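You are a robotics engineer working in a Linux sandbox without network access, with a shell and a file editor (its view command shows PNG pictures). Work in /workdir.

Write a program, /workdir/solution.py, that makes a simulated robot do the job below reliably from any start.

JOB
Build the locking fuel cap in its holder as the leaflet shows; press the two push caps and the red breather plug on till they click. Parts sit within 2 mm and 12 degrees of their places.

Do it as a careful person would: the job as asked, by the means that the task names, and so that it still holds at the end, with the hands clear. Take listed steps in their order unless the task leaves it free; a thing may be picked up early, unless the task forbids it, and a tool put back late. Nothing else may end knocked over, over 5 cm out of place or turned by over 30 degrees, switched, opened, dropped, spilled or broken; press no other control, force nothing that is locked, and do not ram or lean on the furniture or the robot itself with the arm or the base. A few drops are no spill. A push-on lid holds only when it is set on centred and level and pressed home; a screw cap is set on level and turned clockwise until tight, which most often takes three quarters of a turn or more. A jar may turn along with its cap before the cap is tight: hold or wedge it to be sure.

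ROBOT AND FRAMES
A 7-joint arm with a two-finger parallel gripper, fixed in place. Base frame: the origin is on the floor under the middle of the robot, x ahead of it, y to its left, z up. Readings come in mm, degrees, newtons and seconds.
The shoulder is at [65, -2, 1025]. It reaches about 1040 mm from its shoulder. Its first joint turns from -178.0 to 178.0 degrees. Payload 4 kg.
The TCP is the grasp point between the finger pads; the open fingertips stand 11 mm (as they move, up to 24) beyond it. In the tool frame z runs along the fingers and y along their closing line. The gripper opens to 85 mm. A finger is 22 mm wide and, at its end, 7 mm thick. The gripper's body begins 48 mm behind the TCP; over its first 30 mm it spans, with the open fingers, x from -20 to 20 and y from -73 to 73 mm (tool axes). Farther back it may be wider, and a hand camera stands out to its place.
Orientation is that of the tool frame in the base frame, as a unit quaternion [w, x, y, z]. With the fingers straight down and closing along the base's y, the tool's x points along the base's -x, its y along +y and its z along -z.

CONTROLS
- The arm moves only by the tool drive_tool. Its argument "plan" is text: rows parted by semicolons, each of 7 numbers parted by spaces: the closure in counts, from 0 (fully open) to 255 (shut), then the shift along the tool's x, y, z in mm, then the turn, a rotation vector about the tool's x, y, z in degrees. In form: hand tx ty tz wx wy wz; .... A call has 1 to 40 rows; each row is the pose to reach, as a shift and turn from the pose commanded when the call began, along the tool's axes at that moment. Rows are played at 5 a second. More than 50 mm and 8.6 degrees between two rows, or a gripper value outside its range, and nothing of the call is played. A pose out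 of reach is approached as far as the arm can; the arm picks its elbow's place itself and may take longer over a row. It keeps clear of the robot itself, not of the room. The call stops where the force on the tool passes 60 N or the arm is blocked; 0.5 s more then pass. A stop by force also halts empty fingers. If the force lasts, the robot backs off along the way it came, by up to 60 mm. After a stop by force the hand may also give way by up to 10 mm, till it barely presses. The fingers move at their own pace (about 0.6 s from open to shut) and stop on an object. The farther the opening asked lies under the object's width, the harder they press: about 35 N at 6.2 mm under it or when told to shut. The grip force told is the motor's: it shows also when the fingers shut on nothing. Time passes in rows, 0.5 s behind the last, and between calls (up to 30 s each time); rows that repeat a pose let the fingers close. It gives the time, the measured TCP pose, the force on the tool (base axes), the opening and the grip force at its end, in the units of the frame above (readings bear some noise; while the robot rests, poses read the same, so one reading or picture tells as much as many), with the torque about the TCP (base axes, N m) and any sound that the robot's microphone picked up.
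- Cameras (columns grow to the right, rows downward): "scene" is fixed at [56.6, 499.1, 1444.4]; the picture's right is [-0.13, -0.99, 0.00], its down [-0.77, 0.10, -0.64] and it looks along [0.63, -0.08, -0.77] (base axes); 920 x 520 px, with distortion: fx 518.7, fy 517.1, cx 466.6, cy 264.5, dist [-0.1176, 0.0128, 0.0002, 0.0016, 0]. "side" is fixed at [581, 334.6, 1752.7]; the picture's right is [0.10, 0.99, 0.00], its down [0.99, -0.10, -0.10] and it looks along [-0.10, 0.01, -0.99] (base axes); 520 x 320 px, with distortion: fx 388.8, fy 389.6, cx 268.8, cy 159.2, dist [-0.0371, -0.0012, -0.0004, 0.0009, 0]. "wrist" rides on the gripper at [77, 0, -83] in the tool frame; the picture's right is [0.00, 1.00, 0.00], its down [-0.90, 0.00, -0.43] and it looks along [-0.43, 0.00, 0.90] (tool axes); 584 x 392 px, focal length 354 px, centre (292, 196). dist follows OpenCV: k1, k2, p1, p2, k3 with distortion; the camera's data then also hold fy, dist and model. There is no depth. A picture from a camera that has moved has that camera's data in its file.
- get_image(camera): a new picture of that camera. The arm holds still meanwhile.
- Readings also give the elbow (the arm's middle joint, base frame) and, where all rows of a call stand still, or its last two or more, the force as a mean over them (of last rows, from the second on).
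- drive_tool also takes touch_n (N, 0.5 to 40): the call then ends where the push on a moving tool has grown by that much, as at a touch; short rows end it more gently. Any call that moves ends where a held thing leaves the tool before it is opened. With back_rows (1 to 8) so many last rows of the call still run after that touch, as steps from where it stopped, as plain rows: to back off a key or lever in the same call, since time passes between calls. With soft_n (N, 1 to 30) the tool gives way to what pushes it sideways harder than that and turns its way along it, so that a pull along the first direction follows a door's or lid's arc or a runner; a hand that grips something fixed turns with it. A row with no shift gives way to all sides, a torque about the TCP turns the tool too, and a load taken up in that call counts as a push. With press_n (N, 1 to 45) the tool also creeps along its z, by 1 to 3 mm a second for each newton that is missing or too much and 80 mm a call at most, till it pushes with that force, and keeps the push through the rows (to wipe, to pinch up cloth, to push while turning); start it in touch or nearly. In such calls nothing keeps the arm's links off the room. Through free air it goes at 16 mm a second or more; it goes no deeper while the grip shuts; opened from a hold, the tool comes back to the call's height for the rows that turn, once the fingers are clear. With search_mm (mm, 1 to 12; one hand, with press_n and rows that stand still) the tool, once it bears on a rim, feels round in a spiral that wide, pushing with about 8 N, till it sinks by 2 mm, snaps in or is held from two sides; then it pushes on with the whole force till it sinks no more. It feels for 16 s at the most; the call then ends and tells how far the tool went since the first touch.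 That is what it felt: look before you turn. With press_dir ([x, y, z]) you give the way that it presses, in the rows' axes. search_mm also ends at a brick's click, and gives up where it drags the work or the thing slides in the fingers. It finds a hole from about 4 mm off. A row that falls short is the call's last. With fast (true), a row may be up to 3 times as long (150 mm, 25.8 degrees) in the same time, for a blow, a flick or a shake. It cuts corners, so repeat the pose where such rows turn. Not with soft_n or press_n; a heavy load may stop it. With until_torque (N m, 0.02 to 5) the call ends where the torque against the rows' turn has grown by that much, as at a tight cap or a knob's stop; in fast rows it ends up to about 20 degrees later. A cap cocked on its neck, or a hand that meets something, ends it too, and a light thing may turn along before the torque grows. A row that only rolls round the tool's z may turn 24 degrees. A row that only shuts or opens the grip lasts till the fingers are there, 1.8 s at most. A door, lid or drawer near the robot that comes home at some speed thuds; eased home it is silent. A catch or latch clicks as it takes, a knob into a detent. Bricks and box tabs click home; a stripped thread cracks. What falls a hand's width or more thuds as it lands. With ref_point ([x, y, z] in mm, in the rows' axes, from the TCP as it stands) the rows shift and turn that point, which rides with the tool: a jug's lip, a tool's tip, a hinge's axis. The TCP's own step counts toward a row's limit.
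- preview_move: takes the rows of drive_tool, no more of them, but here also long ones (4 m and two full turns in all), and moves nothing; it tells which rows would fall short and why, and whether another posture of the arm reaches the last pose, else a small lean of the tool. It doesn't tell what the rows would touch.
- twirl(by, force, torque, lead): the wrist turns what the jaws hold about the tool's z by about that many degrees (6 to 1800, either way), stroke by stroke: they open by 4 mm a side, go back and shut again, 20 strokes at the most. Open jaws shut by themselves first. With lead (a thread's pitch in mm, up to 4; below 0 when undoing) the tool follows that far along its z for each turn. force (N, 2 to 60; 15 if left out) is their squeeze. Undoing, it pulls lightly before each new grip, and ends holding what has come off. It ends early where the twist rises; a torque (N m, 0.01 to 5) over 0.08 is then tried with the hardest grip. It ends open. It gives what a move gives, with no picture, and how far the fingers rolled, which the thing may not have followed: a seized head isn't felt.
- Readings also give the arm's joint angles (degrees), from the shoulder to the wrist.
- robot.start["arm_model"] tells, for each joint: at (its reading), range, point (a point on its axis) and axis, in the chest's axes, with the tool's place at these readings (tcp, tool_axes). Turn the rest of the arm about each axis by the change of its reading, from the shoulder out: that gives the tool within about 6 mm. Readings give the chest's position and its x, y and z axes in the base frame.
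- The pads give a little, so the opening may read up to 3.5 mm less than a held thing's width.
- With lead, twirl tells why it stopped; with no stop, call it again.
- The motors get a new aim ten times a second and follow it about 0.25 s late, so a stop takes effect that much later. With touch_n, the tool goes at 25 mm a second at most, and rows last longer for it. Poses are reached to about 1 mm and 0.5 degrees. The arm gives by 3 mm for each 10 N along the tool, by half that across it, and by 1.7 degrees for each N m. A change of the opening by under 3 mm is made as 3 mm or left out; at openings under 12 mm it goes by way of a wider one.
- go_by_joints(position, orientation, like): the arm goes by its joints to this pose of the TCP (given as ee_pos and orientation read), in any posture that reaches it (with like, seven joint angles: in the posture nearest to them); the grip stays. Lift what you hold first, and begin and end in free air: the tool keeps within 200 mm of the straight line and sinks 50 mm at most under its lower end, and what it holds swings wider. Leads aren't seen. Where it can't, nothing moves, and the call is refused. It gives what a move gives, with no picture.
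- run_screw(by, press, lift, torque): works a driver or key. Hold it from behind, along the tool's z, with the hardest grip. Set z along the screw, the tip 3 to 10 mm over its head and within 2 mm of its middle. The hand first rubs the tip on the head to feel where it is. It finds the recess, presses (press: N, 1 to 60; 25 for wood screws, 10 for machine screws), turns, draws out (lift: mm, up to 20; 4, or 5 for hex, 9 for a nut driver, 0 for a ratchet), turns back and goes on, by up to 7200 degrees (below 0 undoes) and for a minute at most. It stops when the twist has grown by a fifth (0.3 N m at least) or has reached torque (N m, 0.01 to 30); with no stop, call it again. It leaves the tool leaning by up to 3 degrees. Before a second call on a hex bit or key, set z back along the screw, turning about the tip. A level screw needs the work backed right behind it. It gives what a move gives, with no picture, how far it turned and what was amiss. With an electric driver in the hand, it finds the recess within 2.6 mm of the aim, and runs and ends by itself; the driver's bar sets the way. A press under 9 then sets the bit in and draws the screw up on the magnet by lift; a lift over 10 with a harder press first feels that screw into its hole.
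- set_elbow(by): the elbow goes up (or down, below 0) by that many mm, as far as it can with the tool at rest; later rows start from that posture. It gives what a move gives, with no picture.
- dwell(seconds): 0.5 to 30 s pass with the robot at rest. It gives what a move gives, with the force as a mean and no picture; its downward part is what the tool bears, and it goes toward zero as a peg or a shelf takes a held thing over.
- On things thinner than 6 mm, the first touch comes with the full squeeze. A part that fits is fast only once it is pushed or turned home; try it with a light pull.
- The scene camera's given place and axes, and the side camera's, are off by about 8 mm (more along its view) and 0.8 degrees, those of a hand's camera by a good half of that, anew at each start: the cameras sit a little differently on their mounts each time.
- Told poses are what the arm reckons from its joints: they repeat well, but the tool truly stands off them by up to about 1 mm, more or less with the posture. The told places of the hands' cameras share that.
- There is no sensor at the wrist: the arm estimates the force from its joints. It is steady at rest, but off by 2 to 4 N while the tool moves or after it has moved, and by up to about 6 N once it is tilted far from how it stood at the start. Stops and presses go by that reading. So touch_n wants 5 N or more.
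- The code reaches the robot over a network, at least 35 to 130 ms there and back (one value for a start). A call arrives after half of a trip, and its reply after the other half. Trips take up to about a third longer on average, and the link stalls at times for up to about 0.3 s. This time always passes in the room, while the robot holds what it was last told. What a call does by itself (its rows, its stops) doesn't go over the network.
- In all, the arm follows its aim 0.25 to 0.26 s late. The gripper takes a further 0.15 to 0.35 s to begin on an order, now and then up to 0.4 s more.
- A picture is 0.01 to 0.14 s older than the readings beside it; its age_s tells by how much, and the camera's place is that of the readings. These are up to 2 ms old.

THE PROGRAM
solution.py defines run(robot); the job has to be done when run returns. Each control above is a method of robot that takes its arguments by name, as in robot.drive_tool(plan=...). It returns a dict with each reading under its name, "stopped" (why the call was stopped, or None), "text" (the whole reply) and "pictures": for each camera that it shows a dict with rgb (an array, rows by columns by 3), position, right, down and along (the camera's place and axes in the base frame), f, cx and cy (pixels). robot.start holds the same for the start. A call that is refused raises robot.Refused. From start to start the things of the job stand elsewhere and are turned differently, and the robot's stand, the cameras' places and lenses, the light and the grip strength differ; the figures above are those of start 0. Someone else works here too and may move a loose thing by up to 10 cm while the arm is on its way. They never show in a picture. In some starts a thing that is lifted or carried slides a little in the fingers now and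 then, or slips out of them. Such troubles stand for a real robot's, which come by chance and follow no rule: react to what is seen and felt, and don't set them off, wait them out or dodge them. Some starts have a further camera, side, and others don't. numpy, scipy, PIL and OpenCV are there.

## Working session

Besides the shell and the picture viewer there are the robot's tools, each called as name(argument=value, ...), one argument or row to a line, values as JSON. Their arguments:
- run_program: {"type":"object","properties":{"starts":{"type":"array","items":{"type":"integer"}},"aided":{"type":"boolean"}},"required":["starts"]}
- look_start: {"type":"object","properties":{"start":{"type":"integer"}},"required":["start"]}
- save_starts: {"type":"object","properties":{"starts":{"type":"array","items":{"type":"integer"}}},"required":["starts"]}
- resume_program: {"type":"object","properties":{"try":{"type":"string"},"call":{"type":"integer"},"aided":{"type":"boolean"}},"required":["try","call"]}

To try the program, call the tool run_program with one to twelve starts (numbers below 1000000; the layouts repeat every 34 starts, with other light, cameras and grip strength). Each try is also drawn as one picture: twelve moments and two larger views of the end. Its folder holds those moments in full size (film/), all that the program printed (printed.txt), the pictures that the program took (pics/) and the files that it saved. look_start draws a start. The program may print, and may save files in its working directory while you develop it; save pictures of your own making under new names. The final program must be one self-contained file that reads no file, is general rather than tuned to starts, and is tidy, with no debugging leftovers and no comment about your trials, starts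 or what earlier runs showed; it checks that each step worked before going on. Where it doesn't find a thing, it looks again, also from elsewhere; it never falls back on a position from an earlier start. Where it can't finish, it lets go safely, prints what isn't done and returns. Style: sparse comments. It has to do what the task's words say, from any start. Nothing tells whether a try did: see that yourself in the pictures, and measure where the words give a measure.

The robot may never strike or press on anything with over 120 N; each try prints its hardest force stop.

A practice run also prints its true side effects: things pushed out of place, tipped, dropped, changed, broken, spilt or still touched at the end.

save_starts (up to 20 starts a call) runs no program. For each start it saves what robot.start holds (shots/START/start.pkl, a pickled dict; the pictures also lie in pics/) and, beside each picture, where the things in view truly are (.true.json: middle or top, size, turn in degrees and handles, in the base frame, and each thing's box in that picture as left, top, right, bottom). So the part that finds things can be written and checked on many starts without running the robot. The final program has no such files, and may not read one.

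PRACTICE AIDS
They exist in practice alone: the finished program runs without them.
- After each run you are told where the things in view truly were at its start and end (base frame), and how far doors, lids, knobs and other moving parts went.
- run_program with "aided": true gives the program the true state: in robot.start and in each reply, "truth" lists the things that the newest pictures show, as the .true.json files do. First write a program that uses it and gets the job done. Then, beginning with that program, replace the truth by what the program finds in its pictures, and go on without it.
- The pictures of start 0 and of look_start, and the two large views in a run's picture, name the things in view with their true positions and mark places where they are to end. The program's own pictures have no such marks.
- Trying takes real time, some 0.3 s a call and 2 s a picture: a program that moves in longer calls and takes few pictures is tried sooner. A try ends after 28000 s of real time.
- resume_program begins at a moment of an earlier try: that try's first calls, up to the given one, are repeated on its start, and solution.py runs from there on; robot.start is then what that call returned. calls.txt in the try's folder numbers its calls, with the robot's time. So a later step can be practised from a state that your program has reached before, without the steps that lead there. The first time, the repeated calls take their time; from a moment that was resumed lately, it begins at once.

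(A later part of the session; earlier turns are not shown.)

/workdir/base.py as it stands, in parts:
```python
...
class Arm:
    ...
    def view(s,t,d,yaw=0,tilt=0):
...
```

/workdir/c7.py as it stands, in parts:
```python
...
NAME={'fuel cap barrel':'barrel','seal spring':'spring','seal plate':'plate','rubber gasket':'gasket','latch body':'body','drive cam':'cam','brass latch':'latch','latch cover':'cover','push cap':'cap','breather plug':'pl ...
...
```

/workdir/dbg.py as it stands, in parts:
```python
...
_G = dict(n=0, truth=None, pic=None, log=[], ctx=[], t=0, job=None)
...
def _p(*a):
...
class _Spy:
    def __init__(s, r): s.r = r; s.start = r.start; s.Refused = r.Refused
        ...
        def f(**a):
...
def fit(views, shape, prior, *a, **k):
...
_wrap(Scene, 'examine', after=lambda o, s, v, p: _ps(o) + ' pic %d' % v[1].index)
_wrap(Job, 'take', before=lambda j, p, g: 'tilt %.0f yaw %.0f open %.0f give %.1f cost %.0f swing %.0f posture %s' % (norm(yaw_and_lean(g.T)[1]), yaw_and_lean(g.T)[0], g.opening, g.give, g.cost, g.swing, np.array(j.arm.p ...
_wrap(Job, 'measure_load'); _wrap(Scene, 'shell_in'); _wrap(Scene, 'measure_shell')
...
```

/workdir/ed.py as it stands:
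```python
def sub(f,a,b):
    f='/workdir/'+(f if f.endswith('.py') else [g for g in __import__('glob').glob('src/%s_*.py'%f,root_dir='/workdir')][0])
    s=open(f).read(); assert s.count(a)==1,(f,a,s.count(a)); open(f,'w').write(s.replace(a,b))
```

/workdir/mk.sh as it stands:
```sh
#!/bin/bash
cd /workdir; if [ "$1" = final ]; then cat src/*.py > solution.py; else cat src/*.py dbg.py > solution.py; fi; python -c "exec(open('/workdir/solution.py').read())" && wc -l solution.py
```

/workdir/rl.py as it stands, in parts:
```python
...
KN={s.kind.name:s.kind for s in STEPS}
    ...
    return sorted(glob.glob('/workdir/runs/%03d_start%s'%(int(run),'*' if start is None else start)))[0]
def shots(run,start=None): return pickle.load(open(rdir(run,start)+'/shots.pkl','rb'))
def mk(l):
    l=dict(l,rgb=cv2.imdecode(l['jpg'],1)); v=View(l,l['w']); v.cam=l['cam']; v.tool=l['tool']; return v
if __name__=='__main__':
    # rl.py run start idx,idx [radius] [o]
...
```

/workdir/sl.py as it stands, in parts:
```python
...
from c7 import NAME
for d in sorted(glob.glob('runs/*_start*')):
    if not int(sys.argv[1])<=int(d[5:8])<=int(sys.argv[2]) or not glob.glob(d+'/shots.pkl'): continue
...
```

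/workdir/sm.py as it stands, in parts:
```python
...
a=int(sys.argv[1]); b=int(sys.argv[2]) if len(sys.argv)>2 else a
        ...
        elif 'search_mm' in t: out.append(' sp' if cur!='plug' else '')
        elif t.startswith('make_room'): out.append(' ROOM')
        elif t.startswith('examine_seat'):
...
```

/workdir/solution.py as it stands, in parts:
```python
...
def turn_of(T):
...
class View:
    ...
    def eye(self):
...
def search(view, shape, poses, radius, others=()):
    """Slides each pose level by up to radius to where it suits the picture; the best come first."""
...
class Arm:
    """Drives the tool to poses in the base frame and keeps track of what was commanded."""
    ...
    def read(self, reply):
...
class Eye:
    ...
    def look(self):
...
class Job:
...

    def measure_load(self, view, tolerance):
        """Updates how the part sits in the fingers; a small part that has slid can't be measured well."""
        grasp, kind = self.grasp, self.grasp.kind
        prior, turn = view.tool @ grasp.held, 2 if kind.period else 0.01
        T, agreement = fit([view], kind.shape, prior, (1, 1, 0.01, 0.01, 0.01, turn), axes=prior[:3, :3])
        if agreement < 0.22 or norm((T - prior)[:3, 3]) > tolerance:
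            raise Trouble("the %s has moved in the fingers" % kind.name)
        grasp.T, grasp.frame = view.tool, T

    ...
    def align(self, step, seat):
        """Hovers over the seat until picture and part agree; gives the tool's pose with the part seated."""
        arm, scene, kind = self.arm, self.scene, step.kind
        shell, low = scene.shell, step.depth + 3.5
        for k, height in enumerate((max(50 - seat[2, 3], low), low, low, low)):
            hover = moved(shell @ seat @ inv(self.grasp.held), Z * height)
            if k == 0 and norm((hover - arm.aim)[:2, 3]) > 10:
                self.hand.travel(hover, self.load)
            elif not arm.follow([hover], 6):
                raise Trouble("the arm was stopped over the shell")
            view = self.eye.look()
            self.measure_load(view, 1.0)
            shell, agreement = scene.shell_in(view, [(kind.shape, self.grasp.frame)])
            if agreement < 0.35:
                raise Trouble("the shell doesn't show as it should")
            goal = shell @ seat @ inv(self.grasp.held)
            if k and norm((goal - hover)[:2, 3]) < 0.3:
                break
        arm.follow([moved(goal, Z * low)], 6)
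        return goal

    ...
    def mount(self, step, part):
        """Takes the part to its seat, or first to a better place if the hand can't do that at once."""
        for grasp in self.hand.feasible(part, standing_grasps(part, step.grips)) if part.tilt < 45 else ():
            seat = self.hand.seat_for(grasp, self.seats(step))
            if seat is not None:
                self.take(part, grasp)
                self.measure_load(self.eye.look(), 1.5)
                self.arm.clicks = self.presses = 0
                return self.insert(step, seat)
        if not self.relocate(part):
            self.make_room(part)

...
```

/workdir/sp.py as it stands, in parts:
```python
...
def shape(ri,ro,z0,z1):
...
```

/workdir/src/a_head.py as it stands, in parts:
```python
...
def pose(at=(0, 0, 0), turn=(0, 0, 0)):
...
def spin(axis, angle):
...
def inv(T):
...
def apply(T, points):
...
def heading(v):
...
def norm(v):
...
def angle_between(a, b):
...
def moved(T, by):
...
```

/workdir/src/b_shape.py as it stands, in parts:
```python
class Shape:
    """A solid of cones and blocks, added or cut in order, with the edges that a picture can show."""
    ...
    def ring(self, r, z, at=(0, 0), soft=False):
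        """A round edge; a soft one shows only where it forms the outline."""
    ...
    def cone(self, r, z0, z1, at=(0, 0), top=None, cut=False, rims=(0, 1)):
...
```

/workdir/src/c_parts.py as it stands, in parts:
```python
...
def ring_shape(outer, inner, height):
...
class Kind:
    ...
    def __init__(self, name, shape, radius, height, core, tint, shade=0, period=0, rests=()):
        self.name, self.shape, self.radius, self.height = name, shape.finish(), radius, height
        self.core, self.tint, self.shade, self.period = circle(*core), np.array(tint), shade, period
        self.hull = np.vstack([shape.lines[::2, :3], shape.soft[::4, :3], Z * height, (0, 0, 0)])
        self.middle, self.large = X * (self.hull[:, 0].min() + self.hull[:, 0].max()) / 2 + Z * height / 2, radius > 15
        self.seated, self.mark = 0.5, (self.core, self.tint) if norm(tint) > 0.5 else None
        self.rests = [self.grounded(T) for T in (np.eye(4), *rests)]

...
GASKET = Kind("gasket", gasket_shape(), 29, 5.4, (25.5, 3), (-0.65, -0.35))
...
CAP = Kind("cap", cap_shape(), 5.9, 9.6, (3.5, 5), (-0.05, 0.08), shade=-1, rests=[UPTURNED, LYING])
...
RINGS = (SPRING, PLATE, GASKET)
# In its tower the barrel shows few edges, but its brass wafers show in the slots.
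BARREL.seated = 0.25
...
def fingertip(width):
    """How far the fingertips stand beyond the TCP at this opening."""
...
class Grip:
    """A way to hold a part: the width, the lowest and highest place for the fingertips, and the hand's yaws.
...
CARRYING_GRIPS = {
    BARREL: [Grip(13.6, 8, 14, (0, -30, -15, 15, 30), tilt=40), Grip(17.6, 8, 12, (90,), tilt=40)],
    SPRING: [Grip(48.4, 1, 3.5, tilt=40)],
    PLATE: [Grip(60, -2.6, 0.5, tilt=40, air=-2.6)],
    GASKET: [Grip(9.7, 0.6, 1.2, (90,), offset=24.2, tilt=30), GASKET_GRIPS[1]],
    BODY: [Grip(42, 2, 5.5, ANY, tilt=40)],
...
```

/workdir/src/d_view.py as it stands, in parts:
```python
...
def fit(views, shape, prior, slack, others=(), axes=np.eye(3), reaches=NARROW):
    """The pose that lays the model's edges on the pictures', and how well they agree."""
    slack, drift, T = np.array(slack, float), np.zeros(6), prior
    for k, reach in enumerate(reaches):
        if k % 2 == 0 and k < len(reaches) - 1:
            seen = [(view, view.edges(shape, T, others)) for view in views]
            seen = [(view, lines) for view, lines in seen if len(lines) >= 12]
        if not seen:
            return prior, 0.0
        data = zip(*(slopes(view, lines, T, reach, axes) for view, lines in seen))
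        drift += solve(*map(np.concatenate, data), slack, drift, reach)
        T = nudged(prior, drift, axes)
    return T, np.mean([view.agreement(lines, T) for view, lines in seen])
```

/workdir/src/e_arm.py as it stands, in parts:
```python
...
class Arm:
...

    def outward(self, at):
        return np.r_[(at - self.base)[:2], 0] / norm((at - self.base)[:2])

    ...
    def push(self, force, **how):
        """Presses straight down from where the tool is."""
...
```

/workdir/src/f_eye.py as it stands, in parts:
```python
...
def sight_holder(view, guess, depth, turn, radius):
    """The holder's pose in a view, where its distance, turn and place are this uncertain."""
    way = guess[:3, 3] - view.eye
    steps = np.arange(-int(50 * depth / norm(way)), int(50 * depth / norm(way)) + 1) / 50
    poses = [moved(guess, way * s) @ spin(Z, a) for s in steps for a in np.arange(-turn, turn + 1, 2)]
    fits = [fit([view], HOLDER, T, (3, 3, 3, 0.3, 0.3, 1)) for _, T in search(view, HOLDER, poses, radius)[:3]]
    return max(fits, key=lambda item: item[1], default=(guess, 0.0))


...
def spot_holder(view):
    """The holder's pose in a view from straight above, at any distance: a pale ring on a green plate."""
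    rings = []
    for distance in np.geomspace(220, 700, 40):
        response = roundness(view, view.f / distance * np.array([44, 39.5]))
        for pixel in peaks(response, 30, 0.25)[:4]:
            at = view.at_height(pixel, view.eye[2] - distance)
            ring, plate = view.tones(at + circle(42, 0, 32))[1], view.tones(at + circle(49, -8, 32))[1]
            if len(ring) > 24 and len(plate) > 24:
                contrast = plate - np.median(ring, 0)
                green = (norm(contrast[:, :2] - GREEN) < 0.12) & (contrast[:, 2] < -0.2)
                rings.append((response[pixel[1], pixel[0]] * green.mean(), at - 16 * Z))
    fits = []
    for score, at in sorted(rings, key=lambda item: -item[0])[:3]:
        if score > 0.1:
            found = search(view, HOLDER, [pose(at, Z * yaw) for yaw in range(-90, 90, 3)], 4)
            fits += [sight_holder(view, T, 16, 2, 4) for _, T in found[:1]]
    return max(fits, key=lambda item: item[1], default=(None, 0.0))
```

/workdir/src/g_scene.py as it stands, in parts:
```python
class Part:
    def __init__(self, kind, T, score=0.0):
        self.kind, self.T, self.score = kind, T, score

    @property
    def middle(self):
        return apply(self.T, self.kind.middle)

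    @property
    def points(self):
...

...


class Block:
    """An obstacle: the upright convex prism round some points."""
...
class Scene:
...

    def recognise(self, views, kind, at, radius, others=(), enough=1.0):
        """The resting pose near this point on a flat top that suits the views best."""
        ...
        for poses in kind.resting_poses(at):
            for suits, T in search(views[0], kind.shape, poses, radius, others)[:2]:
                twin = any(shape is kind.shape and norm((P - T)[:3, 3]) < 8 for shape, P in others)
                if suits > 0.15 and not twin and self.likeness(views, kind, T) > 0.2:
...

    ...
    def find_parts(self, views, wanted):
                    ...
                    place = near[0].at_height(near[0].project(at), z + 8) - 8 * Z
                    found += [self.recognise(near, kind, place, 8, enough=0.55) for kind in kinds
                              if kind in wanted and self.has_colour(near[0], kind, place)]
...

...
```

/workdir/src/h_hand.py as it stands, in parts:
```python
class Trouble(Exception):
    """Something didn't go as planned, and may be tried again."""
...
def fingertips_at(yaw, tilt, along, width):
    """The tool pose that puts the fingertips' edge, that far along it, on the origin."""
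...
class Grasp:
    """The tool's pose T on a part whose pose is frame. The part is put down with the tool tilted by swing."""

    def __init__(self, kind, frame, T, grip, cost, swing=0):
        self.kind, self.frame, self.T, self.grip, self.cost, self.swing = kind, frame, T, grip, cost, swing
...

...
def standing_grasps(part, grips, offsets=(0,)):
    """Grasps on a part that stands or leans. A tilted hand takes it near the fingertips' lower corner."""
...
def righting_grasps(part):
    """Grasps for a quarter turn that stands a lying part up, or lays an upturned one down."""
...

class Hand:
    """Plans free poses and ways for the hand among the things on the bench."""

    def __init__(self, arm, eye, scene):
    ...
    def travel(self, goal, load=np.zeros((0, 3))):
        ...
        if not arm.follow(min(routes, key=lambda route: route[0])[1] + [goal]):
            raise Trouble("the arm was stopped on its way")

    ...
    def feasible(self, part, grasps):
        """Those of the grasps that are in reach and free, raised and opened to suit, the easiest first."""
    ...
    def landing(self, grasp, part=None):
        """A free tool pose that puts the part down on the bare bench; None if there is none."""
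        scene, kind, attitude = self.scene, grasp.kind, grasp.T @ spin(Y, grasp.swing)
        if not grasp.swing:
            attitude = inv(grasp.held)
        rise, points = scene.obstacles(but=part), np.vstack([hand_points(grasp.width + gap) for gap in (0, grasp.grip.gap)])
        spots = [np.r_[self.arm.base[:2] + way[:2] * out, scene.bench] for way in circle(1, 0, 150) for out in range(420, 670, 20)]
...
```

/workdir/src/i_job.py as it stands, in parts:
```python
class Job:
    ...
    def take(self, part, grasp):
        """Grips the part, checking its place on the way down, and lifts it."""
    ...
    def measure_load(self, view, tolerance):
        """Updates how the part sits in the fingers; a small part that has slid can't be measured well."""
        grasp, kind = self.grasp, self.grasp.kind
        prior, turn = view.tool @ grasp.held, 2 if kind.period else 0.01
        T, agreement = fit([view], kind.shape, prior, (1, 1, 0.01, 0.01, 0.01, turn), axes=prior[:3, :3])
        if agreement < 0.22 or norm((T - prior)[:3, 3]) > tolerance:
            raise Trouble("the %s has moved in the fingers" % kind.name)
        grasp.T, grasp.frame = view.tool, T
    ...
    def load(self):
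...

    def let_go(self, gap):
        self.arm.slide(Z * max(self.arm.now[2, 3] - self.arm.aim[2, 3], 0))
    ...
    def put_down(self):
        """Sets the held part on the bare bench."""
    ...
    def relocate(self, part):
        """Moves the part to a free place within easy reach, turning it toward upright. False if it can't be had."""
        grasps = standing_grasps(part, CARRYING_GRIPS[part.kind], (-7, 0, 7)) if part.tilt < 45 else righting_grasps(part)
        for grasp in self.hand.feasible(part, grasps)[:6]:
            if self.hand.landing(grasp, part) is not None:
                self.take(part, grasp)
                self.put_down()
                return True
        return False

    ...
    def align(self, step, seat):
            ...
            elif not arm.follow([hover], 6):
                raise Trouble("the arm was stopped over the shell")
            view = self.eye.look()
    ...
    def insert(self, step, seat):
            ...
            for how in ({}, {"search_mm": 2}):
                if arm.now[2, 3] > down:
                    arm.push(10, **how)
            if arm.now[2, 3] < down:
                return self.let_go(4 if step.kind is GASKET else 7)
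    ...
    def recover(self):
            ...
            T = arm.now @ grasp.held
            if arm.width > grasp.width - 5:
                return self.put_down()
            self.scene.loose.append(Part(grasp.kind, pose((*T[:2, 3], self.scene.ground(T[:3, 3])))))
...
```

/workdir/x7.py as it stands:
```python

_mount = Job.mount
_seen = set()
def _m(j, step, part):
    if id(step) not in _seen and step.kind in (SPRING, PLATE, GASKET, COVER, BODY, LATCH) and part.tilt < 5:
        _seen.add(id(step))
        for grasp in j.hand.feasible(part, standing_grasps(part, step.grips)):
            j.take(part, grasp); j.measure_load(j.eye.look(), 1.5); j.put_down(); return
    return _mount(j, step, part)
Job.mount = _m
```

```bash
cd /workdir && cat > t.py <<'E'
from ed import sub
sub('b', "self.solids, self.walls, self.lines, self.soft = [], [], [], [np.zeros((0, 6))]", "self.solids, self.walls, self.lines, self.soft = [], [], [], []")
sub('b', "        lines, self.soft = np.vstack(self.lines), np.vstack(self.soft)\n", "        lines, self.soft = (np.vstack([np.zeros((0, 6)), *found]) for found in (self.lines, self.soft))\n        self.points = np.vstack([lines, self.soft])[:, :3]\n")
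sub('b', "        points = np.vstack([lines, self.soft])[:, :3]\n        self.low, self.high = points.min(0) - 1, points.max(0) + 1\n", "        self.low, self.high = self.points.min(0) - 1, self.points.max(0) + 1\n")
sub('b', '''    def prism(self''', '''    def lathe(self, profile, cut=False):
        """A smooth round solid; the profile is (r, z) from the bottom up."""
        for (r, z), (top, height) in zip(profile, profile[1:]):
            self.cone(r, z, height, top=top, cut=cut, rims=()).ring(top, height, soft=True)
        return self.ring(*profile[0], soft=True)

    def prism(self''')
sub('b', "        self.points = np.vstack([lines, self.soft])[:, :3]\n", "")
sub('b', "        self.low, self.high = self.points.min(0) - 1, self.points.max(0) + 1\n", "        bounds = np.vstack([lines, self.soft])[:, :3]\n        self.low, self.high = bounds.min(0) - 1, bounds.max(0) + 1\n")
sub('b', "        self.walls = np.array(self.walls).reshape(-1, 5)\n", "        self.walls = np.array(self.walls).reshape(-1, 5)\n        self.points = np.vstack([self.lines[::2], self.soft[::4]])[:, :3]\n")
sub('c', "np.vstack([shape.lines[::2, :3], shape.soft[::4, :3], Z * height, (0, 0, 0)])", "np.vstack([shape.points, Z * height, (0, 0, 0)])")
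sub('g', "Block(np.vstack([shape.lines, shape.soft])[:, :3], T)", "Block(shape.points, T)")
sub('c', '''    s, profile = Shape(0.6).ring(5.9, 0), [(5.9, 0), (5.9, 6.5), (5.5, 7.7), (4.7, 8.6), (2.3, 9.6)]
    for (r, z), (top, height) in zip(profile, profile[1:]):
        s.cone(r, z, height, top=top, rims=()).ring(top, height, soft=True)
''', '''    s = Shape(0.6).cone(5.9, 0, 6.5, rims=(0,)).lathe([(5.9, 6.5), (5.5, 7.7), (4.7, 8.6), (2.3, 9.6)])
''')
sub('c', '''def ring_shape(outer, inner, height):
    return Shape(1.5).cone(outer, 0, height).cone(inner, 0, height, cut=True)
''', '''def spring_shape():
    section = [(0.17, 1), (0.64, 1.23), (0.9, 1.58), (1, 2), (1, 4), (0.9, 4.42), (0.64, 4.77), (0.17, 5)]
    return Shape(1.5).lathe([(23.1 + r, z) for r, z in section]).lathe([(23.1 - r, z) for r, z in section], cut=True)


def plate_shape():
    return Shape(1.5).cone(30, 0, 2.3).cone(22.4, 0, 2.3, cut=True)
''')
sub('c', "ring_shape(24.2, 22.3, 6)", "spring_shape()")
sub('c', "ring_shape(30, 22.4, 2.3)", "plate_shape()")
E
python t.py; ./mk.sh; cat > hl.py <<'E'
# tight vs loose in-hand fits: hl.py first last
from rl import *
from c7 import NAME
from multiprocessing import Pool
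cv2.setNumThreads(1)
def one(d):
    L=pickle.load(open(d+'/shots.pkl','rb')); out=[]; b=740-L[-1]['holder'][2,3]
    for i,l in enumerate(L):
        if l['held'] is None: continue
        k=KN[l['kind']]; P=l['tool']@l['held']; at=apply(P,k.middle); c=[t for t in l['truth'] if NAME.get(t['name'])==k.name and norm(t['centre']-at)<15]
        if not c or k is GASKET and int(d[5:8])<36 or c[0]['tilt']>40: continue
        t=min(c,key=lambda t:norm(t['centre']-at)); v=mk(l); turn=2 if k.period else .01
        T,q=fit([v],k.shape,P,(1,1,.01,.01,.01,turn),axes=P[:3,:3])
        C=v.tool[:3,3]+v.tool[:3,2]*(fingertip(l['w'])-2)
        F=[fit([v],k.shape,pose(C-Z*dz,v.tool[:3,1]*a)@moved(P,-C),(1,.5,1.5,.01,4,.01),axes=v.tool[:3,:3]) for a in (-7,0,7) for dz in (0,2)]
        T2,q2=max(F,key=lambda f:f[1])
        e1=(t['centre']-apply(T,k.middle)-Z*b)@v.tool[:3,:3]; e2=(t['centre']-apply(T2,k.middle)-Z*b)@v.tool[:3,:3]
        out.append((k.name,d[5:],i,q,q2,t['tilt'],angle_between(T2[:3,2],Z),e1,e2,l['tag'].split('/')[-1],norm((T-P)[:3,3])))
    return out
if __name__=='__main__':
    D=[d for d in sorted(glob.glob('runs/*_start*')) if int(sys.argv[1])<=int(d[5:8])<=int(sys.argv[2]) and glob.glob(d+'/shots.pkl') and d[5:8] not in('028','035')]
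    with Pool(2) as P: R=sum(P.map(one,D,1),[])
    for k in KN:
        r=[x for x in R if x[0]==k and x[5]<2 and abs(x[7][2])<1.5]; g=np.array([x[4]-x[3] for x in r]); tl=np.array([x[6] for x in r])
        print(k,len(r),'q %.2f/%.2f'%(min(x[3] for x in r),np.median([x[3] for x in r])),'gain',np.percentile(g,[50,90,100]),'tilt',np.percentile(tl,[50,90,100]).round(0),'ex %.2f %.2f'%(np.std([x[7][0] for x in r]),np.std([x[8][0] for x in r])))
        print('   ',' | '.join('%s %d q%.2f+%.2f t%d/%.0f z%.1f/%.1f'%(x[1].replace('_start','/'),x[2],x[3],x[4]-x[3],x[5],x[6],x[7][2],x[8][2]) for x in R if x[0]==k and (x[5]>3 or abs(x[7][2])>=1.5))[:520])
E
time python hl.py 25 38
```

```text
1670 solution.py
barrel 66 q 0.33/0.50 gain [0.03 0.12 0.22] tilt [3. 4. 6.] ex 0.57 0.88
    036/3 22 q0.59+0.04 t5/2 z-1.3/-1.9 | 036/3 23 q0.45+-0.01 t5/4 z-0.8/-1.7 | 036/3 24 q0.51+0.04 t5/4 z-0.9/-3.1
spring 77 q 0.52/0.79 gain [0.01 0.07 0.24] tilt [1. 6. 9.] ex 0.78 0.76
    038/10 31 q0.61+0.24 t4/6 z-0.6/-0.3 | 038/10 32 q0.63+0.09 t4/5 z-0.6/0.1 | 038/11 31 q0.63+0.09 t5/7 z0.1/-0.2 | 038/11 32 q0.63+0.11 t4/2 z-0.4/-0.1 | 038/11 33 q0.65+0.11 t4/2 z-1.0/-0.9
plate 73 q 0.81/0.89 gain [0.01 0.01 0.05] tilt [1. 1. 2.] ex 0.56 0.53
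    
gasket 34 q 0.64/0.72 gain [0.   0.02 0.05] tilt [0. 1. 1.] ex 0.69 0.71
    037/9 56 q0.50+0.13 t6/0 z2.0/-1.4
body 52 q 0.54/0.64 gain [0.   0.02 0.02] tilt [0. 0. 1.] ex 0.52 0.51
    030/22 113 q0.72+0.00 t13/13 z0.0/0.2
cam 53 q 0.48/0.60 gain [0.01 0.02 0.04] tilt [1. 2. 3.] ex 0.42 0.57
    
latch 118 q 0.64/0.77 gain [0.01 0.03 0.06] tilt [1. 2. 5.] ex 0.54 0.66
    030/12 103 q0.56+0.14 t1/2 z2.1/-1.4 | 030/12 109 q0.69+0.03 t0/0 z1.8/-0.1 | 030/12 113 q0.61+0.14 t9/8 z1.1/0.3 | 030/12 114 q0.70+0.07 t9/7 z0.9/0.8 | 030/12 115 q0.70+0.08 t9/8 z1.0/-0.6 | 036/8 78 q0.71+0.06 t1/0 z1.7/-0.3
cover 57 q 0.68/0.80 gain [0.   0.01 0.01] tilt [0. 1. 1.] ex 0.48 0.48
    025/1 133 q0.73+0.16 t2/3 z-2.4/-1.6 | 025/1 134 q0.72+0.17 t1/2 z-2.9/-0.8 | 025/17 145 q0.74+0.01 t14/15 z0.8/0.1 | 025/17 150 q0.28+0.29 t11/11 z-0.4/0.8 | 025/17 151 q0.36+0.23 t11/11 z-0.8/0.6 | 025/17 152 q0.36+0.06 t11/12 z-0.3/-0.3
cap 117 q 0.43/0.76 gain [0.07 0.17 0.31] tilt [6. 7. 9.] ex 0.48 0.54
    025/17 216 q0.51+0.01 t10/2 z0.1/0.7 | 025/17 217 q0.29+0.22 t10/7 z-0.0/-3.1 | 025/17 218 q0.47+0.01 t10/8 z-0.0/-1.2 | 025/17 219 q0.45+0.03 t10/7 z0.1/-2.5 | 025/17 323 q0.69+0.04 t15/9 z-0.7/0.4 | 038/10 138 q0.73+0.02 t4/0 z-0.3/-2.0 | 038/10 139 q0.70+0.04 t4/5 z-1.0/-1.9 | 038/10 140 q0.72+0.06 t4/5 z-1.0/-2.0
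plug 51 q 0.51/0.64 gain [0.02 0.06 0.07] tilt [1. 2. 3.] ex 0.53 0.63
    
real	0m26.927s
user	0m49.781s
sys	0m0.501s
```

```bash
cd /workdir && cat > t.py <<'E'
from ed import sub
sub('i', '''        """Updates how the part sits in the fingers; a small part that has slid can't be measured well."""
''', '''        """Updates how the part sits in the fingers, where it may have slid down or swung."""
''')
sub('i', '''        if agreement < 0.22 or norm((T - prior)[:3, 3]) > tolerance:
''', '''        if kind.shows_swing:
            pads = apply(view.tool, Z * (fingertip(grasp.width) - 2))
            slid = [pose(pads - Z * drop, view.tool[:3, 1] * swing) @ moved(prior, -pads)
                    for swing in (-7, 0, 7) for drop in (0, 2)]
            loose, better = best_of(fit([view], kind.shape, P, (1, 0.5, 1.5, 0.01, 4, 0.01), axes=view.tool[:3, :3])
                                    for P in slid)
            if better > agreement + 0.07:
                T, agreement, tolerance = loose, better, 4
        if agreement < 0.22 or norm((T - prior)[:3, 3]) > tolerance:
''')
sub('c', "        self.seated, self.mark = 0.5, (self.core, self.tint) if norm(tint) > 0.5 else None\n", "        self.seated, self.shows_swing = 0.5, True\n        self.mark = (self.core, self.tint) if norm(tint) > 0.5 else None\n")
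sub('c', "# In its tower", "BARREL.shows_swing = CAP.shows_swing = False\n# In its tower")
sub('d', '''    return T, np.mean([view.agreement(lines, T) for view, lines in seen])
''', '''    return T, np.mean([view.agreement(lines, T) for view, lines in seen])


def best_of(fits):
    return max(fits, key=lambda item: item[1], default=(None, 0.0))
''')
sub('f', '''    return max(fits, key=lambda item: item[1], default=(guess, 0.0))''', '''    return best_of(fits)''')
sub('f', '''    return max(fits, key=lambda item: item[1], default=(None, 0.0))''', '''    return best_of(fits)''')
sub('g', '''    def recognise(self, views, kind, at, radius, others=(), enough=1.0):''', '''    def recognise(self, views, kind, at, radius, others=(), tries=8, enough=1.0):''')
sub('g', "radius, others)[:2]:\n                twin", "radius, others)[:tries]:\n                twin")
sub('g', "self.recognise(near, kind, place, 8, enough=0.55)", "self.recognise(near, kind, place, 8, tries=2, enough=0.55)")
sub('h', '''    def __init__(self, kind, frame, T, grip, cost, swing=0):''', '''    def __init__(self, kind, frame, T, grip, cost, swing=None):''')
sub('h', '''"""The tool's pose T on a part whose pose is frame. The part is put down with the tool tilted by swing."""''', '''"""The tool's pose T on a part whose pose is frame. The part is put down upright, or else turned by swing."""''')
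sub('h', '''        scene, kind, attitude = self.scene, grasp.kind, grasp.T @ spin(Y, grasp.swing)
        if not grasp.swing:
            attitude = inv(grasp.held)
''', '''        scene, kind = self.scene, grasp.kind
        attitude = inv(grasp.held) if grasp.swing is None else grasp.T @ spin(Y, grasp.swing)
''')
sub('h', '''

class Hand:''', '''

def shifting_grasps(part):
    """Grasps that only carry a fallen part away from what hems it in."""
    points = part.points
    if part.tilt > 135 and not part.kind.period:
        yaws = range(0, 360, 15)
    else:
        yaws = heading(part.T[:3, 0 if part.tilt > 135 else 2]) + np.arange(0, 360, 90)
    for yaw, tilt, along in itertools.product(yaws, (-40, -20, 0, 20, 40), (-8, -4, 0, 4, 8)):
        across = apply(spin(Z, yaw), Y)
        low, high = (points @ across).min(), (points @ across).max()
        at = np.r_[(part.middle + across * ((low + high) / 2 - part.middle @ across))[:2], points[:, 2].min() + 2]
        T = moved(fingertips_at(yaw, tilt, along, high - low), at)
        yield Grasp(part.kind, part.T, T, Grip(high - low, 0, 2.5), 100 + abs(tilt) / 2 + abs(along) * 2, 0)


class Hand:''')
sub('i', '''        grasps = standing_grasps(part, CARRYING_GRIPS[part.kind], (-7, 0, 7)) if part.tilt < 45 else righting_grasps(part)
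        for grasp in self.hand.feasible(part, grasps)[:6]:
            if self.hand.landing(grasp, part) is not None:
                self.take(part, grasp)
                self.put_down()
                return True
''', '''        standing = standing_grasps(part, CARRYING_GRIPS[part.kind], (-7, 0, 7))
        for grasps in [standing] if part.tilt < 45 else [righting_grasps(part), shifting_grasps(part)]:
            for grasp in self.hand.feasible(part, grasps)[:6]:
                if self.hand.landing(grasp, part) is not None:
                    self.take(part, grasp)
                    self.put_down()
                    return True
''')
sub('h', "100 + abs(tilt) / 2", "abs(tilt) / 2")
# a part that has left the fingers
sub('h', '''            raise Trouble("the arm was stopped on its way")''', '''            raise Trouble(arm.mishap)''')
sub('i', '''            raise Trouble("the arm was stopped on its way")''', '''            raise Trouble(self.arm.mishap)''')
sub('i', '''                raise Trouble("the arm was stopped over the shell")''', '''                raise Trouble(arm.mishap)''')
sub('e', '''    def outward(self''', '''    @property
    def mishap(self):
        return "a part slipped out" if "left the tool" in (self.reply["stopped"] or "") else "the arm was stopped"

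    def outward(self''')
sub('i', '''                if arm.now[2, 3] > down:
                    arm.push(10, **how)
''', '''                if arm.now[2, 3] > down and self.holding:
                    arm.push(10, **how)
            if not self.holding:
                raise Trouble("the %s slipped out" % step.kind.name)
''')
sub('i', '''    def let_go(self, gap):''', '''    @property
    def holding(self):
        return self.arm.width > self.grasp.width - 5

    def let_go(self, gap):''')
sub('i', '''            if arm.width > grasp.width - 5:
''', '''            if self.holding:
''')
E
python t.py; sed -i 's/g.cost, g.swing,/g.cost, g.swing or 0,/' dbg.py; ./mk.sh; time python ex.py 30,36,38 | cut -c1-420
```

```text
1709 solution.py
030_start12 20 barrel 0.48 lk 1.00 d 0.7 tilt 0/0 11s
030_start12 54 gasket 0.89 lk 1.00 d 0.5 tilt 9/9 1s
030_start12 160 cap 0.73 lk 1.00 d 0.4 tilt 90/89 1s
030_start12 167 cap 0.76 lk 1.00 d 0.6 tilt 90/89 1s
030_start12 175 cap 0.79 lk 1.00 d 0.5 tilt 90/89 1s
030_start12 184 cap 0.88 lk 1.00 d 0.9 tilt 90/89 0s
030_start12 214 plug 0.64 lk 1.00 d 2.9 tilt 180/0 2s
030_start17 23 barrel 0.48 lk 1.00 d 1.6 tilt 0/0 11s
030_start17 25 spring 0.77 lk 1.00 d 2.0 tilt 0/0 1s
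030_start17 32 spring 0.48 lk 0.57 d 0.3 tilt 0/0 1s
030_start17 52 gasket 0.87 lk 1.00 d 0.6 tilt 16/16 1s
030_start17 118 cap 0.87 lk 0.99 d 0.8 tilt 180/180 0s
030_start17 122 cap 0.88 lk 1.00 d 0.6 tilt 90/89 0s
030_start22 12 barrel 0.48 lk 1.00 d 0.8 tilt 85/90 2s
030_start22 26 barrel 0.34 lk 1.00 d 25.6 tilt 90/0 11s
030_start22 28 spring 0.62 lk 0.84 d 2.0 tilt 0/0 1s
030_start22 35 spring 0.59 lk 0.89 d 2.6 tilt 0/15 1s
030_start22 52 gasket 0.91 lk 1.00 d 0.6 tilt 8/8 1s
030_start22 56 gasket 0.90 lk 1.00 d 0.5 tilt 9/9 1s
030_start22 60 gasket 0.90 lk 1.00 d 0.7 tilt 9/9 1s
030_start22 72 gasket 0.90 lk 1.00 d 0.3 tilt 16/16 1s
030_start22 88 gasket 0.90 lk 1.00 d 0.4 tilt 15/15 1s
030_start22 105 gasket 0.84 lk 1.00 d 2.2 tilt 0/1 1s
030_start22 109 body 0.71 lk 1.00 d 0.5 tilt 13/13 2s
030_start22 165 cap 0.89 lk 1.00 d 0.8 tilt 4/0 2s
030_start22 176 cap 0.62 lk 1.00 d 29.2 tilt 76/0 2s
030_start22 178 plug 0.79 lk 1.00 d 0.3 tilt 180/180 1s
030_start22 182 plug 0.76 lk 1.00 d 0.5 tilt 90/90 1s
030_start8 19 barrel 0.54 lk 1.00 d 1.1 tilt 0/0 11s
030_start8 21 spring 0.77 lk 1.00 d 2.9 tilt 4/0 1s
030_start8 53 gasket 0.87 lk 1.00 d 0.9 tilt 10/10 1s
030_start8 57 gasket 0.86 lk 1.00 d 0.9 tilt 16/16 1s
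030_start8 61 gasket 0.85 lk 1.00 d 1.2 tilt 15/15 1s
030_start8 73 gasket 0.86 lk 1.00 d 1.0 tilt 15/15 1s
030_start8 105 gasket 0.85 lk 1.00 d 1.3 tilt 15/15 1s
036_start2 32 spring 0.68 lk 0.87 d 1.6 tilt 6/0 1s
036_start2 43 plate 0.93 lk 1.00 d 2.0 tilt 0/0 0s
036_start2 65 cam 0.55 lk 0.97 d 1.6 tilt 0/0 1s
036_start2 76 cam 0.62 lk 0.96 d 2.1 tilt 0/0 7s
036_start2 86 latch 0.72 lk 1.00 d 2.0 tilt 0/0 9s
036_start2 116 cap 0.86 lk 1.00 d 0.7 tilt 5/0 2s
036_start2 141 plug 0.70 lk 1.00 d 2.0 tilt 0/0 3s
036_start3 25 barrel 0.53 lk 1.00 d 0.7 tilt 0/0 11s
036_start3 27 spring 0.69 lk 1.00 d 2.0 tilt 0/0 1s
036_start3 44 plate 0.90 lk 0.99 d 1.7 tilt 0/0 0s
036_start3 46 gasket 0.85 lk 1.00 d 1.7 tilt 0/0 1s
036_start3 111 cover 0.56 lk 1.00 d 1.7 tilt 0/0 5s
036_start4 21 barrel 0.51 lk 1.00 d 0.8 tilt 0/0 11s
036_start4 31 spring 0.77 lk 0.95 d 0.5 tilt 12/11 1s
036_start4 52 gasket 0.86 lk 1.00 d 1.0 tilt 6/5 1s
036_start5 13 barrel 0.49 lk 1.00 d 0.7 tilt 0/0 1s
036_start5 20 barrel 0.34 lk 1.00 d 21.4 tilt 90/0 11s
036_start5 22 spring 0.77 lk 1.00 d 1.7 tilt 0/0 1s
036_start5 48 gasket 0.85 lk 1.00 d 0.6 tilt 3/4 1s
036_start5 59 body 0.54 lk 1.00 d 1.4 tilt 0/0 9s
036_start5 103 cap 0.24 lk 0.52 d 0.4 tilt 0/0 1s
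036_start5 114 cap 0.85 lk 1.00 d 1.3 tilt 5/0 2s
036_start6 13 barrel 0.58 lk 1.00 d 1.4 tilt 90/90 1s
036_start6 24 barrel 0.37 lk 0.99 d 26.9 tilt 99/0 11s
036_start6 26 spring 0.70 lk 1.00 d 2.5 tilt 0/0 1s
036_start6 54 gasket 0.82 lk 1.00 d 0.8 tilt 3/4 1s
036_start6 94 latch 0.58 lk 1.00 d 33.7 tilt 0/0 9s
036_start6 115 cap 0.86 lk 1.00 d 1.7 tilt 0/0 2s
036_start8 19 barrel 0.51 lk 1.00 d 1.2 tilt 0/0 12s
036_start8 21 spring 0.71 lk 0.99 d 1.9 tilt 0/0 1s
036_start8 47 gasket 0.86 lk 1.00 d 1.3 tilt 5/5 1s
036_start8 122 plug 0.79 lk 1.00 d 0.8 tilt 180/180 1s
036_start8 130 plug 0.76 lk 1.00 d 99.0 tilt 180/None 1s
036_start8 134 plug 0.72 lk 1.00 d 0.9 tilt 90/90 1s
038_start10 19 barrel 0.45 lk 0.99 d 1.3 tilt 0/0 11s
038_start10 165 plug 0.61 lk 1.00 d 2.9 tilt 180/0 2s
038_start11 19 barrel 0.46 lk 1.00 d 0.9 tilt 0/0 12s
038_start11 34 spring 0.54 lk 0.64 d 0.3 tilt 0/0 1s
038_start11 110 body 0.52 lk 1.00 d 0.9 tilt 0/0 9s
038_start11 175 cap 0.23 lk 0.50 d 0.5 tilt 0/0 1s
038_start9 12 barrel 0.66 lk 1.00 d 2.0 tilt 0/0 1s
038_start9 20 barrel 0.28 lk 1.00 d 25.3 tilt 90/0 12s
038_start9 22 spring 0.77 lk 1.00 d 2.0 tilt 0/0 1s
038_start9 27 spring 0.93 lk 0.99 d 1.8 tilt 0/0 0s
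038_start9 42 plate 0.97 lk 1.00 d 1.9 tilt 0/0 0s
038_start9 55 gasket 0.93 lk 1.00 d 2.1 tilt 0/0 0s
038_start9 60 gasket 0.92 lk 1.00 d 1.8 tilt 0/0 0s
038_start9 67 gasket 0.83 lk 1.00 d 1.2 tilt 0/4 1s
038_start9 83 body 0.59 lk 1.00 d 2.5 tilt 0/0 9s
038_start9 85 cam 0.78 lk 0.96 d 1.7 tilt 0/0 1s
038_start9 94 latch 0.87 lk 1.00 d 1.7 tilt 0/0 1s
038_start9 99 latch 0.87 lk 1.00 d 1.6 tilt 0/0 1s
038_start9 151 cap 0.90 lk 1.00 d 2.1 tilt 0/0 2s
038_start9 168 plug 0.90 lk 1.00 d 1.7 tilt 0/0 0s
038_start9 175 plug 0.62 lk 1.00 d 4.3 tilt 180/0 2s
barrel 28 0.28/0.56 ; spring 29 0.48/0.72 ; plate 31 0.79/0.96 ; gasket 44 0.80/0.88 false 0.00; body 27 0.52/0.70 ; cam 29 0.55/0.74 ; latch 42 0.58/0.83 ; cover 27 0.56/0.90 ; cap 56 0.23/0.90 ; plug 34 0.61/0.85 false 0.76; 
real	6m43.993s
user	12m54.336s
sys	0m3.549s
```

```bash
cd /workdir && cat > t.py <<'E'
from ed import sub
sub('i', "def measure_load(self, view, tolerance):", "def measure_load(self, view, fresh=False):")
sub('i', '''        T, agreement = fit([view], kind.shape, prior, (1, 1, 0.01, 0.01, 0.01, turn), axes=prior[:3, :3])
''', '''        starts, tolerance = [prior], 1.5 if fresh else 1.0
        if fresh and kind.large:
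            starts, tolerance = starts + [T for _, T in search(view, kind.shape, starts, 3)], 4
        T, agreement = best_of(fit([view], kind.shape, P, (1, 1, 0.01, 0.01, 0.01, turn), axes=prior[:3, :3]) for P in starts)
''')
sub('i', "self.measure_load(view, 1.0)", "self.measure_load(view)")
sub('i', "self.measure_load(self.eye.look(), 1.5)", "self.measure_load(self.eye.look(), fresh=True)")
sub('i', "@ moved(prior, -pads)", "@ moved(T, -pads)")
E
python t.py; sed -i 's/j.measure_load(j.eye.look(), 1.5)/j.measure_load(j.eye.look(), True)/' x7.py
cat > x9.py <<'E'

_play2 = Arm.play
_done = set(); _R = []
def _drop(a, poses, **how):
    j = _G['job']
    if not _R: _R.append(np.random.default_rng(int(abs(a.now[0, 3] * 10 + a.now[1, 3] * 1000)) + SEED))
    if j and j.grasp and _G['ctx'][-1:] == ['align'] and len(poses) > 4 and norm((poses[-1] - a.aim)[:2, 3]) > 40 and len(j.todo) not in _done:
        _done.add(len(j.todo))
        if _R[0].random() < CHANCE:
            k = int(_R[0].integers(1, len(poses))); poses = (poses + [poses[-1]] * 4)[:k + 3]; rows = [inv(a.aim) @ T for T in poses]
            wide = int(max(255 - 3 * (j.grasp.width + 25), 0))
            plan = ";".join("%d %.2f %.2f %.2f %.3f %.3f %.3f" % (a.closure if n < k else wide, *T[:3, 3], *turn_of(T)) for n, T in enumerate(rows))
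            a.read(a.robot.drive_tool(plan=plan)); a.aim = a.now; _play2(a, [a.aim] * 2); a.reply['stopped'] = 'left the tool'; _p('DROP')
            return False
    return _play2(a, poses, **how)
Arm.play = _drop
E
cat > mx.sh <<'E'
cd /workdir; cat src/*.py dbg.py x9.py > solution.py; echo "SEED, CHANCE = $1, $2" >> solution.py; sed -i 's/print("Trying again, as %s." % trouble)/pass/' solution.py
E
chmod +x mx.sh; ./mx.sh 1 0.5; sed -i "s/        elif t.startswith('make_room')/        elif t=='DROP': out.append(' DROP')\n        elif t.startswith('make_room')/; s/s\[:700\]/s[:1100]/" sm.py
```

```text
(no output)
```

run_program(
  starts=[13,14,15,16],
  aided=true,
)

```text
start 13: the program ran to its end; ended at 562 s after 349 calls; force stops 0; side effects: none; picture: runs/040_start13/film.png
truly, at the start (base frame, mm): fuel cap barrel middle [489.0, 337.0, 755.0], turned 109.0 degrees; seal spring middle [375.0, 538.0, 763.0], turned -71.0 degrees; seal plate middle [406.0, 447.0, 761.0], turned -71.0 degrees; rubber gasket middle [284.0, 507.0, 762.0], turned -71.0 degrees; latch body middle [631.0, 471.0, 749.0], turned 119.0 degrees; drive cam middle [522.0, 238.0, 745.0], turned 114.0 degrees; brass latch middle [596.0, 177.0, 757.0], turned -36.0 degrees; brass latch middle [637.0, 136.0, 757.0], turned -50.0 degrees; latch cover middle [614.0, 235.0, 761.0], turned -34.0 degrees; push cap middle [750.0, 68.0, 745.0], turned -152.0 degrees; push cap middle [684.0, 367.0, 745.0], turned -174.0 degrees; breather plug middle [559.0, 47.0, 746.0], turned 12.0 degrees; ring board middle [345.0, 477.0, 751.0], turned -71.0 degrees; fuel cap shell middle [557.0, 359.0, 771.0], turned -45.0 degrees
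truly, at the end (base frame, mm): fuel cap barrel middle [557.0, 359.0, 768.0], turned 134.0 degrees; seal spring middle [557.0, 360.0, 756.0], turned -102.0 degrees; seal plate middle [557.0, 360.0, 760.0], turned -86.0 degrees; rubber gasket middle [558.0, 359.0, 764.0], turned -86.0 degrees; latch body middle [465.0, 294.0, 749.0], turned -45.0 degrees; drive cam middle [522.0, 238.0, 745.0], turned 114.0 degrees; brass latch middle [596.0, 177.0, 757.0], turned -36.0 degrees; brass latch middle [637.0, 136.0, 757.0], turned -50.0 degrees; latch cover middle [614.0, 235.0, 761.0], turned -34.0 degrees; push cap middle [750.0, 68.0, 745.0], turned -152.0 degrees; push cap middle [684.0, 367.0, 745.0], turned -174.0 degrees; breather plug middle [559.0, 47.0, 746.0], turned 12.0 degrees
Stopped, as the body wasn't found. Not fitted: body, cam, latch, latch, cover, cap, cap, plug.

start 14: the program ran to its end; ended at 436 s after 215 calls; force stops 0; side effects: none; picture: runs/040_start14/film.png
truly, at the start (base frame, mm): fuel cap barrel middle [340.0, 326.0, 755.0], turned -103.0 degrees; seal spring middle [472.0, 584.0, 763.0], turned -102.0 degrees; seal plate middle [452.0, 490.0, 761.0], turned -102.0 degrees; rubber gasket middle [378.0, 604.0, 762.0], turned -102.0 degrees; latch body middle [607.0, 522.0, 749.0], turned 143.0 degrees; drive cam middle [574.0, 277.0, 745.0], turned 88.0 degrees; brass latch middle [476.0, 123.0, 757.0], turned -82.0 degrees; brass latch middle [476.0, 65.0, 757.0], turned -96.0 degrees; latch cover middle [530.0, 150.0, 761.0], turned -80.0 degrees; push cap middle [676.0, -47.0, 745.0], turned 7.0 degrees; push cap middle [548.0, -45.0, 745.0], turned 5.0 degrees; breather plug middle [610.0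, 4.0, 746.0], turned 117.0 degrees; fuel cap shell middle [498.0, 310.0, 771.0], turned -90.0 degrees; latch board middle [478.0, 95.0, 751.0], turned -90.0 degrees; ring board middle [415.0, 547.0, 751.0], turned -102.0 degrees
truly, at the end (base frame, mm): fuel cap barrel middle [443.0, 341.0, 747.0], turned -16.0 degrees; seal spring middle [472.0, 584.0, 763.0], turned -102.0 degrees; seal plate middle [452.0, 490.0, 761.0], turned -102.0 degrees; rubber gasket middle [378.0, 604.0, 762.0], turned -102.0 degrees; latch body middle [607.0, 522.0, 749.0], turned 143.0 degrees; drive cam middle [574.0, 277.0, 745.0], turned 88.0 degrees; brass latch middle [476.0, 123.0, 757.0], turned -82.0 degrees; brass latch middle [476.0, 65.0, 757.0], turned -96.0 degrees; latch cover middle [530.0, 150.0, 761.0], turned -80.0 degrees; push cap middle [676.0, -47.0, 745.0], turned 7.0 degrees; push cap middle [548.0, -45.0, 745.0], turned 5.0 degrees; breather plug middle [610.0, 4.0, 746.0], turned 117.0 degrees; fuel cap shell middle [498.0, 310.0, 771.0], turned -90.0 degrees; ring board middle [415.0, 547.0, 751.0], turned -102.0 degrees; latch board middle [478.0, 95.0, 751.0], turned -90.0 degrees; leaflet middle [794.0, 340.0, 873.0], turned -99.0 degrees
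Stopped, as the barrel couldn't be fitted. Not fitted: barrel, spring, plate, gasket, body, cam, latch, latch, cover, cap, cap, plug.

start 15: the program ran to its end; ended at 1025 s after 665 calls; force stops 0; side effects: none; picture: runs/040_start15/film.png
truly, at the start (base frame, mm): fuel cap barrel middle [514.0, 68.0, 767.0], turned 31.0 degrees; seal spring middle [286.0, 525.0, 763.0], turned -74.0 degrees; seal plate middle [313.0, 433.0, 761.0], turned -74.0 degrees; rubber gasket middle [194.0, 498.0, 762.0], turned -74.0 degrees; latch body middle [564.0, 396.0, 749.0], turned 38.0 degrees; drive cam middle [538.0, 442.0, 745.0], turned 27.0 degrees; brass latch middle [541.0, 170.0, 757.0], turned -35.0 degrees; brass latch middle [583.0, 130.0, 757.0], turned -49.0 degrees; latch cover middle [558.0, 228.0, 761.0], turned -33.0 degrees; push cap middle [543.0, 330.0, 753.0], turned 175.0 degrees; push cap middle [465.0, 495.0, 745.0], turned 66.0 degrees; breather plug middle [417.0, 297.0, 746.0], turned 150.0 degrees; fuel cap shell middle [486.0, 359.0, 771.0], turned -45.0 degrees; latch board middle [562.0, 153.0, 751.0], turned -43.0 degrees; leaflet middle [619.0, 578.0, 873.0], turned -53.0 degrees; ring board middle [254.0, 466.0, 751.0], turned -74.0 degrees
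truly, at the end (base frame, mm): fuel cap barrel middle [487.0, 359.0, 768.0], turned 135.0 degrees; seal spring middle [487.0, 360.0, 756.0], turned -105.0 degrees; seal plate middle [487.0, 359.0, 760.0], turned -89.0 degrees; rubber gasket middle [487.0, 360.0, 764.0], turned -87.0 degrees; latch body middle [487.0, 359.0, 776.0], turned -45.0 degrees; drive cam middle [411.0, 463.0, 747.0], turned 138.0 degrees; brass latch middle [541.0, 170.0, 757.0], turned -35.0 degrees; brass latch middle [583.0, 130.0, 757.0], turned -49.0 degrees; latch cover middle [558.0, 228.0, 761.0], turned -33.0 degrees; push cap middle [543.0, 330.0, 753.0], turned 175.0 degrees; push cap middle [465.0, 495.0, 745.0], turned 66.0 degrees; breather plug middle [417.0, 297.0, 746.0], turned 150.0 degrees; fuel cap shell middle [487.0, 359.0, 771.0], turned -45.0 degrees; ring board middle [254.0, 466.0, 751.0], turned -74.0 degrees; leaflet middle [619.0, 578.0, 873.0], turned -53.0 degrees; latch board middle [562.0, 153.0, 751.0], turned -43.0 degrees
Stopped, as the cam couldn't be fitted. Not fitted: cam, latch, latch, cover, cap, cap, plug.

start 16: the program ran to its end; ended at 483 s after 284 calls; force stops 0; side effects: none; picture: runs/040_start16/film.png
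truly, at the start (base frame, mm): fuel cap barrel middle [747.0, 32.0, 767.0], turned -103.0 degrees; seal spring middle [418.0, 417.0, 763.0], turned -43.0 degrees; seal plate middle [489.0, 351.0, 761.0], turned -43.0 degrees; rubber gasket middle [353.0, 347.0, 762.0], turned -43.0 degrees; latch body middle [364.0, 515.0, 749.0], turned -44.0 degrees; drive cam middle [698.0, 194.0, 757.0], turned -56.0 degrees; brass latch middle [740.0, 163.0, 757.0], turned -35.0 degrees; brass latch middle [782.0, 122.0, 757.0], turned -49.0 degrees; latch cover middle [757.0, 220.0, 761.0], turned -33.0 degrees; push cap middle [648.0, -62.0, 745.0], turned -110.0 degrees; breather plug middle [756.0, -28.0, 746.0], turned 131.0 degrees
truly, at the end (base frame, mm): fuel cap barrel middle [592.0, 253.0, 768.0], turned -134.0 degrees; seal spring middle [592.0, 253.0, 756.0], turned 17.0 degrees; seal plate middle [593.0, 254.0, 760.0], turned -58.0 degrees; rubber gasket middle [551.0, 267.0, 762.0], turned -70.0 degrees; latch body middle [364.0, 515.0, 749.0], turned -44.0 degrees; drive cam middle [698.0, 194.0, 757.0], turned -56.0 degrees; brass latch middle [740.0, 163.0, 757.0], turned -35.0 degrees; brass latch middle [782.0, 122.0, 757.0], turned -49.0 degrees; latch cover middle [757.0, 220.0, 761.0], turned -33.0 degrees; push cap middle [648.0, -62.0, 745.0], turned -110.0 degrees; breather plug middle [756.0, -28.0, 746.0], turned 131.0 degrees
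Stopped, as the gasket wasn't found. Not fitted: gasket, body, cam, latch, latch, cover, cap, cap, plug.
```

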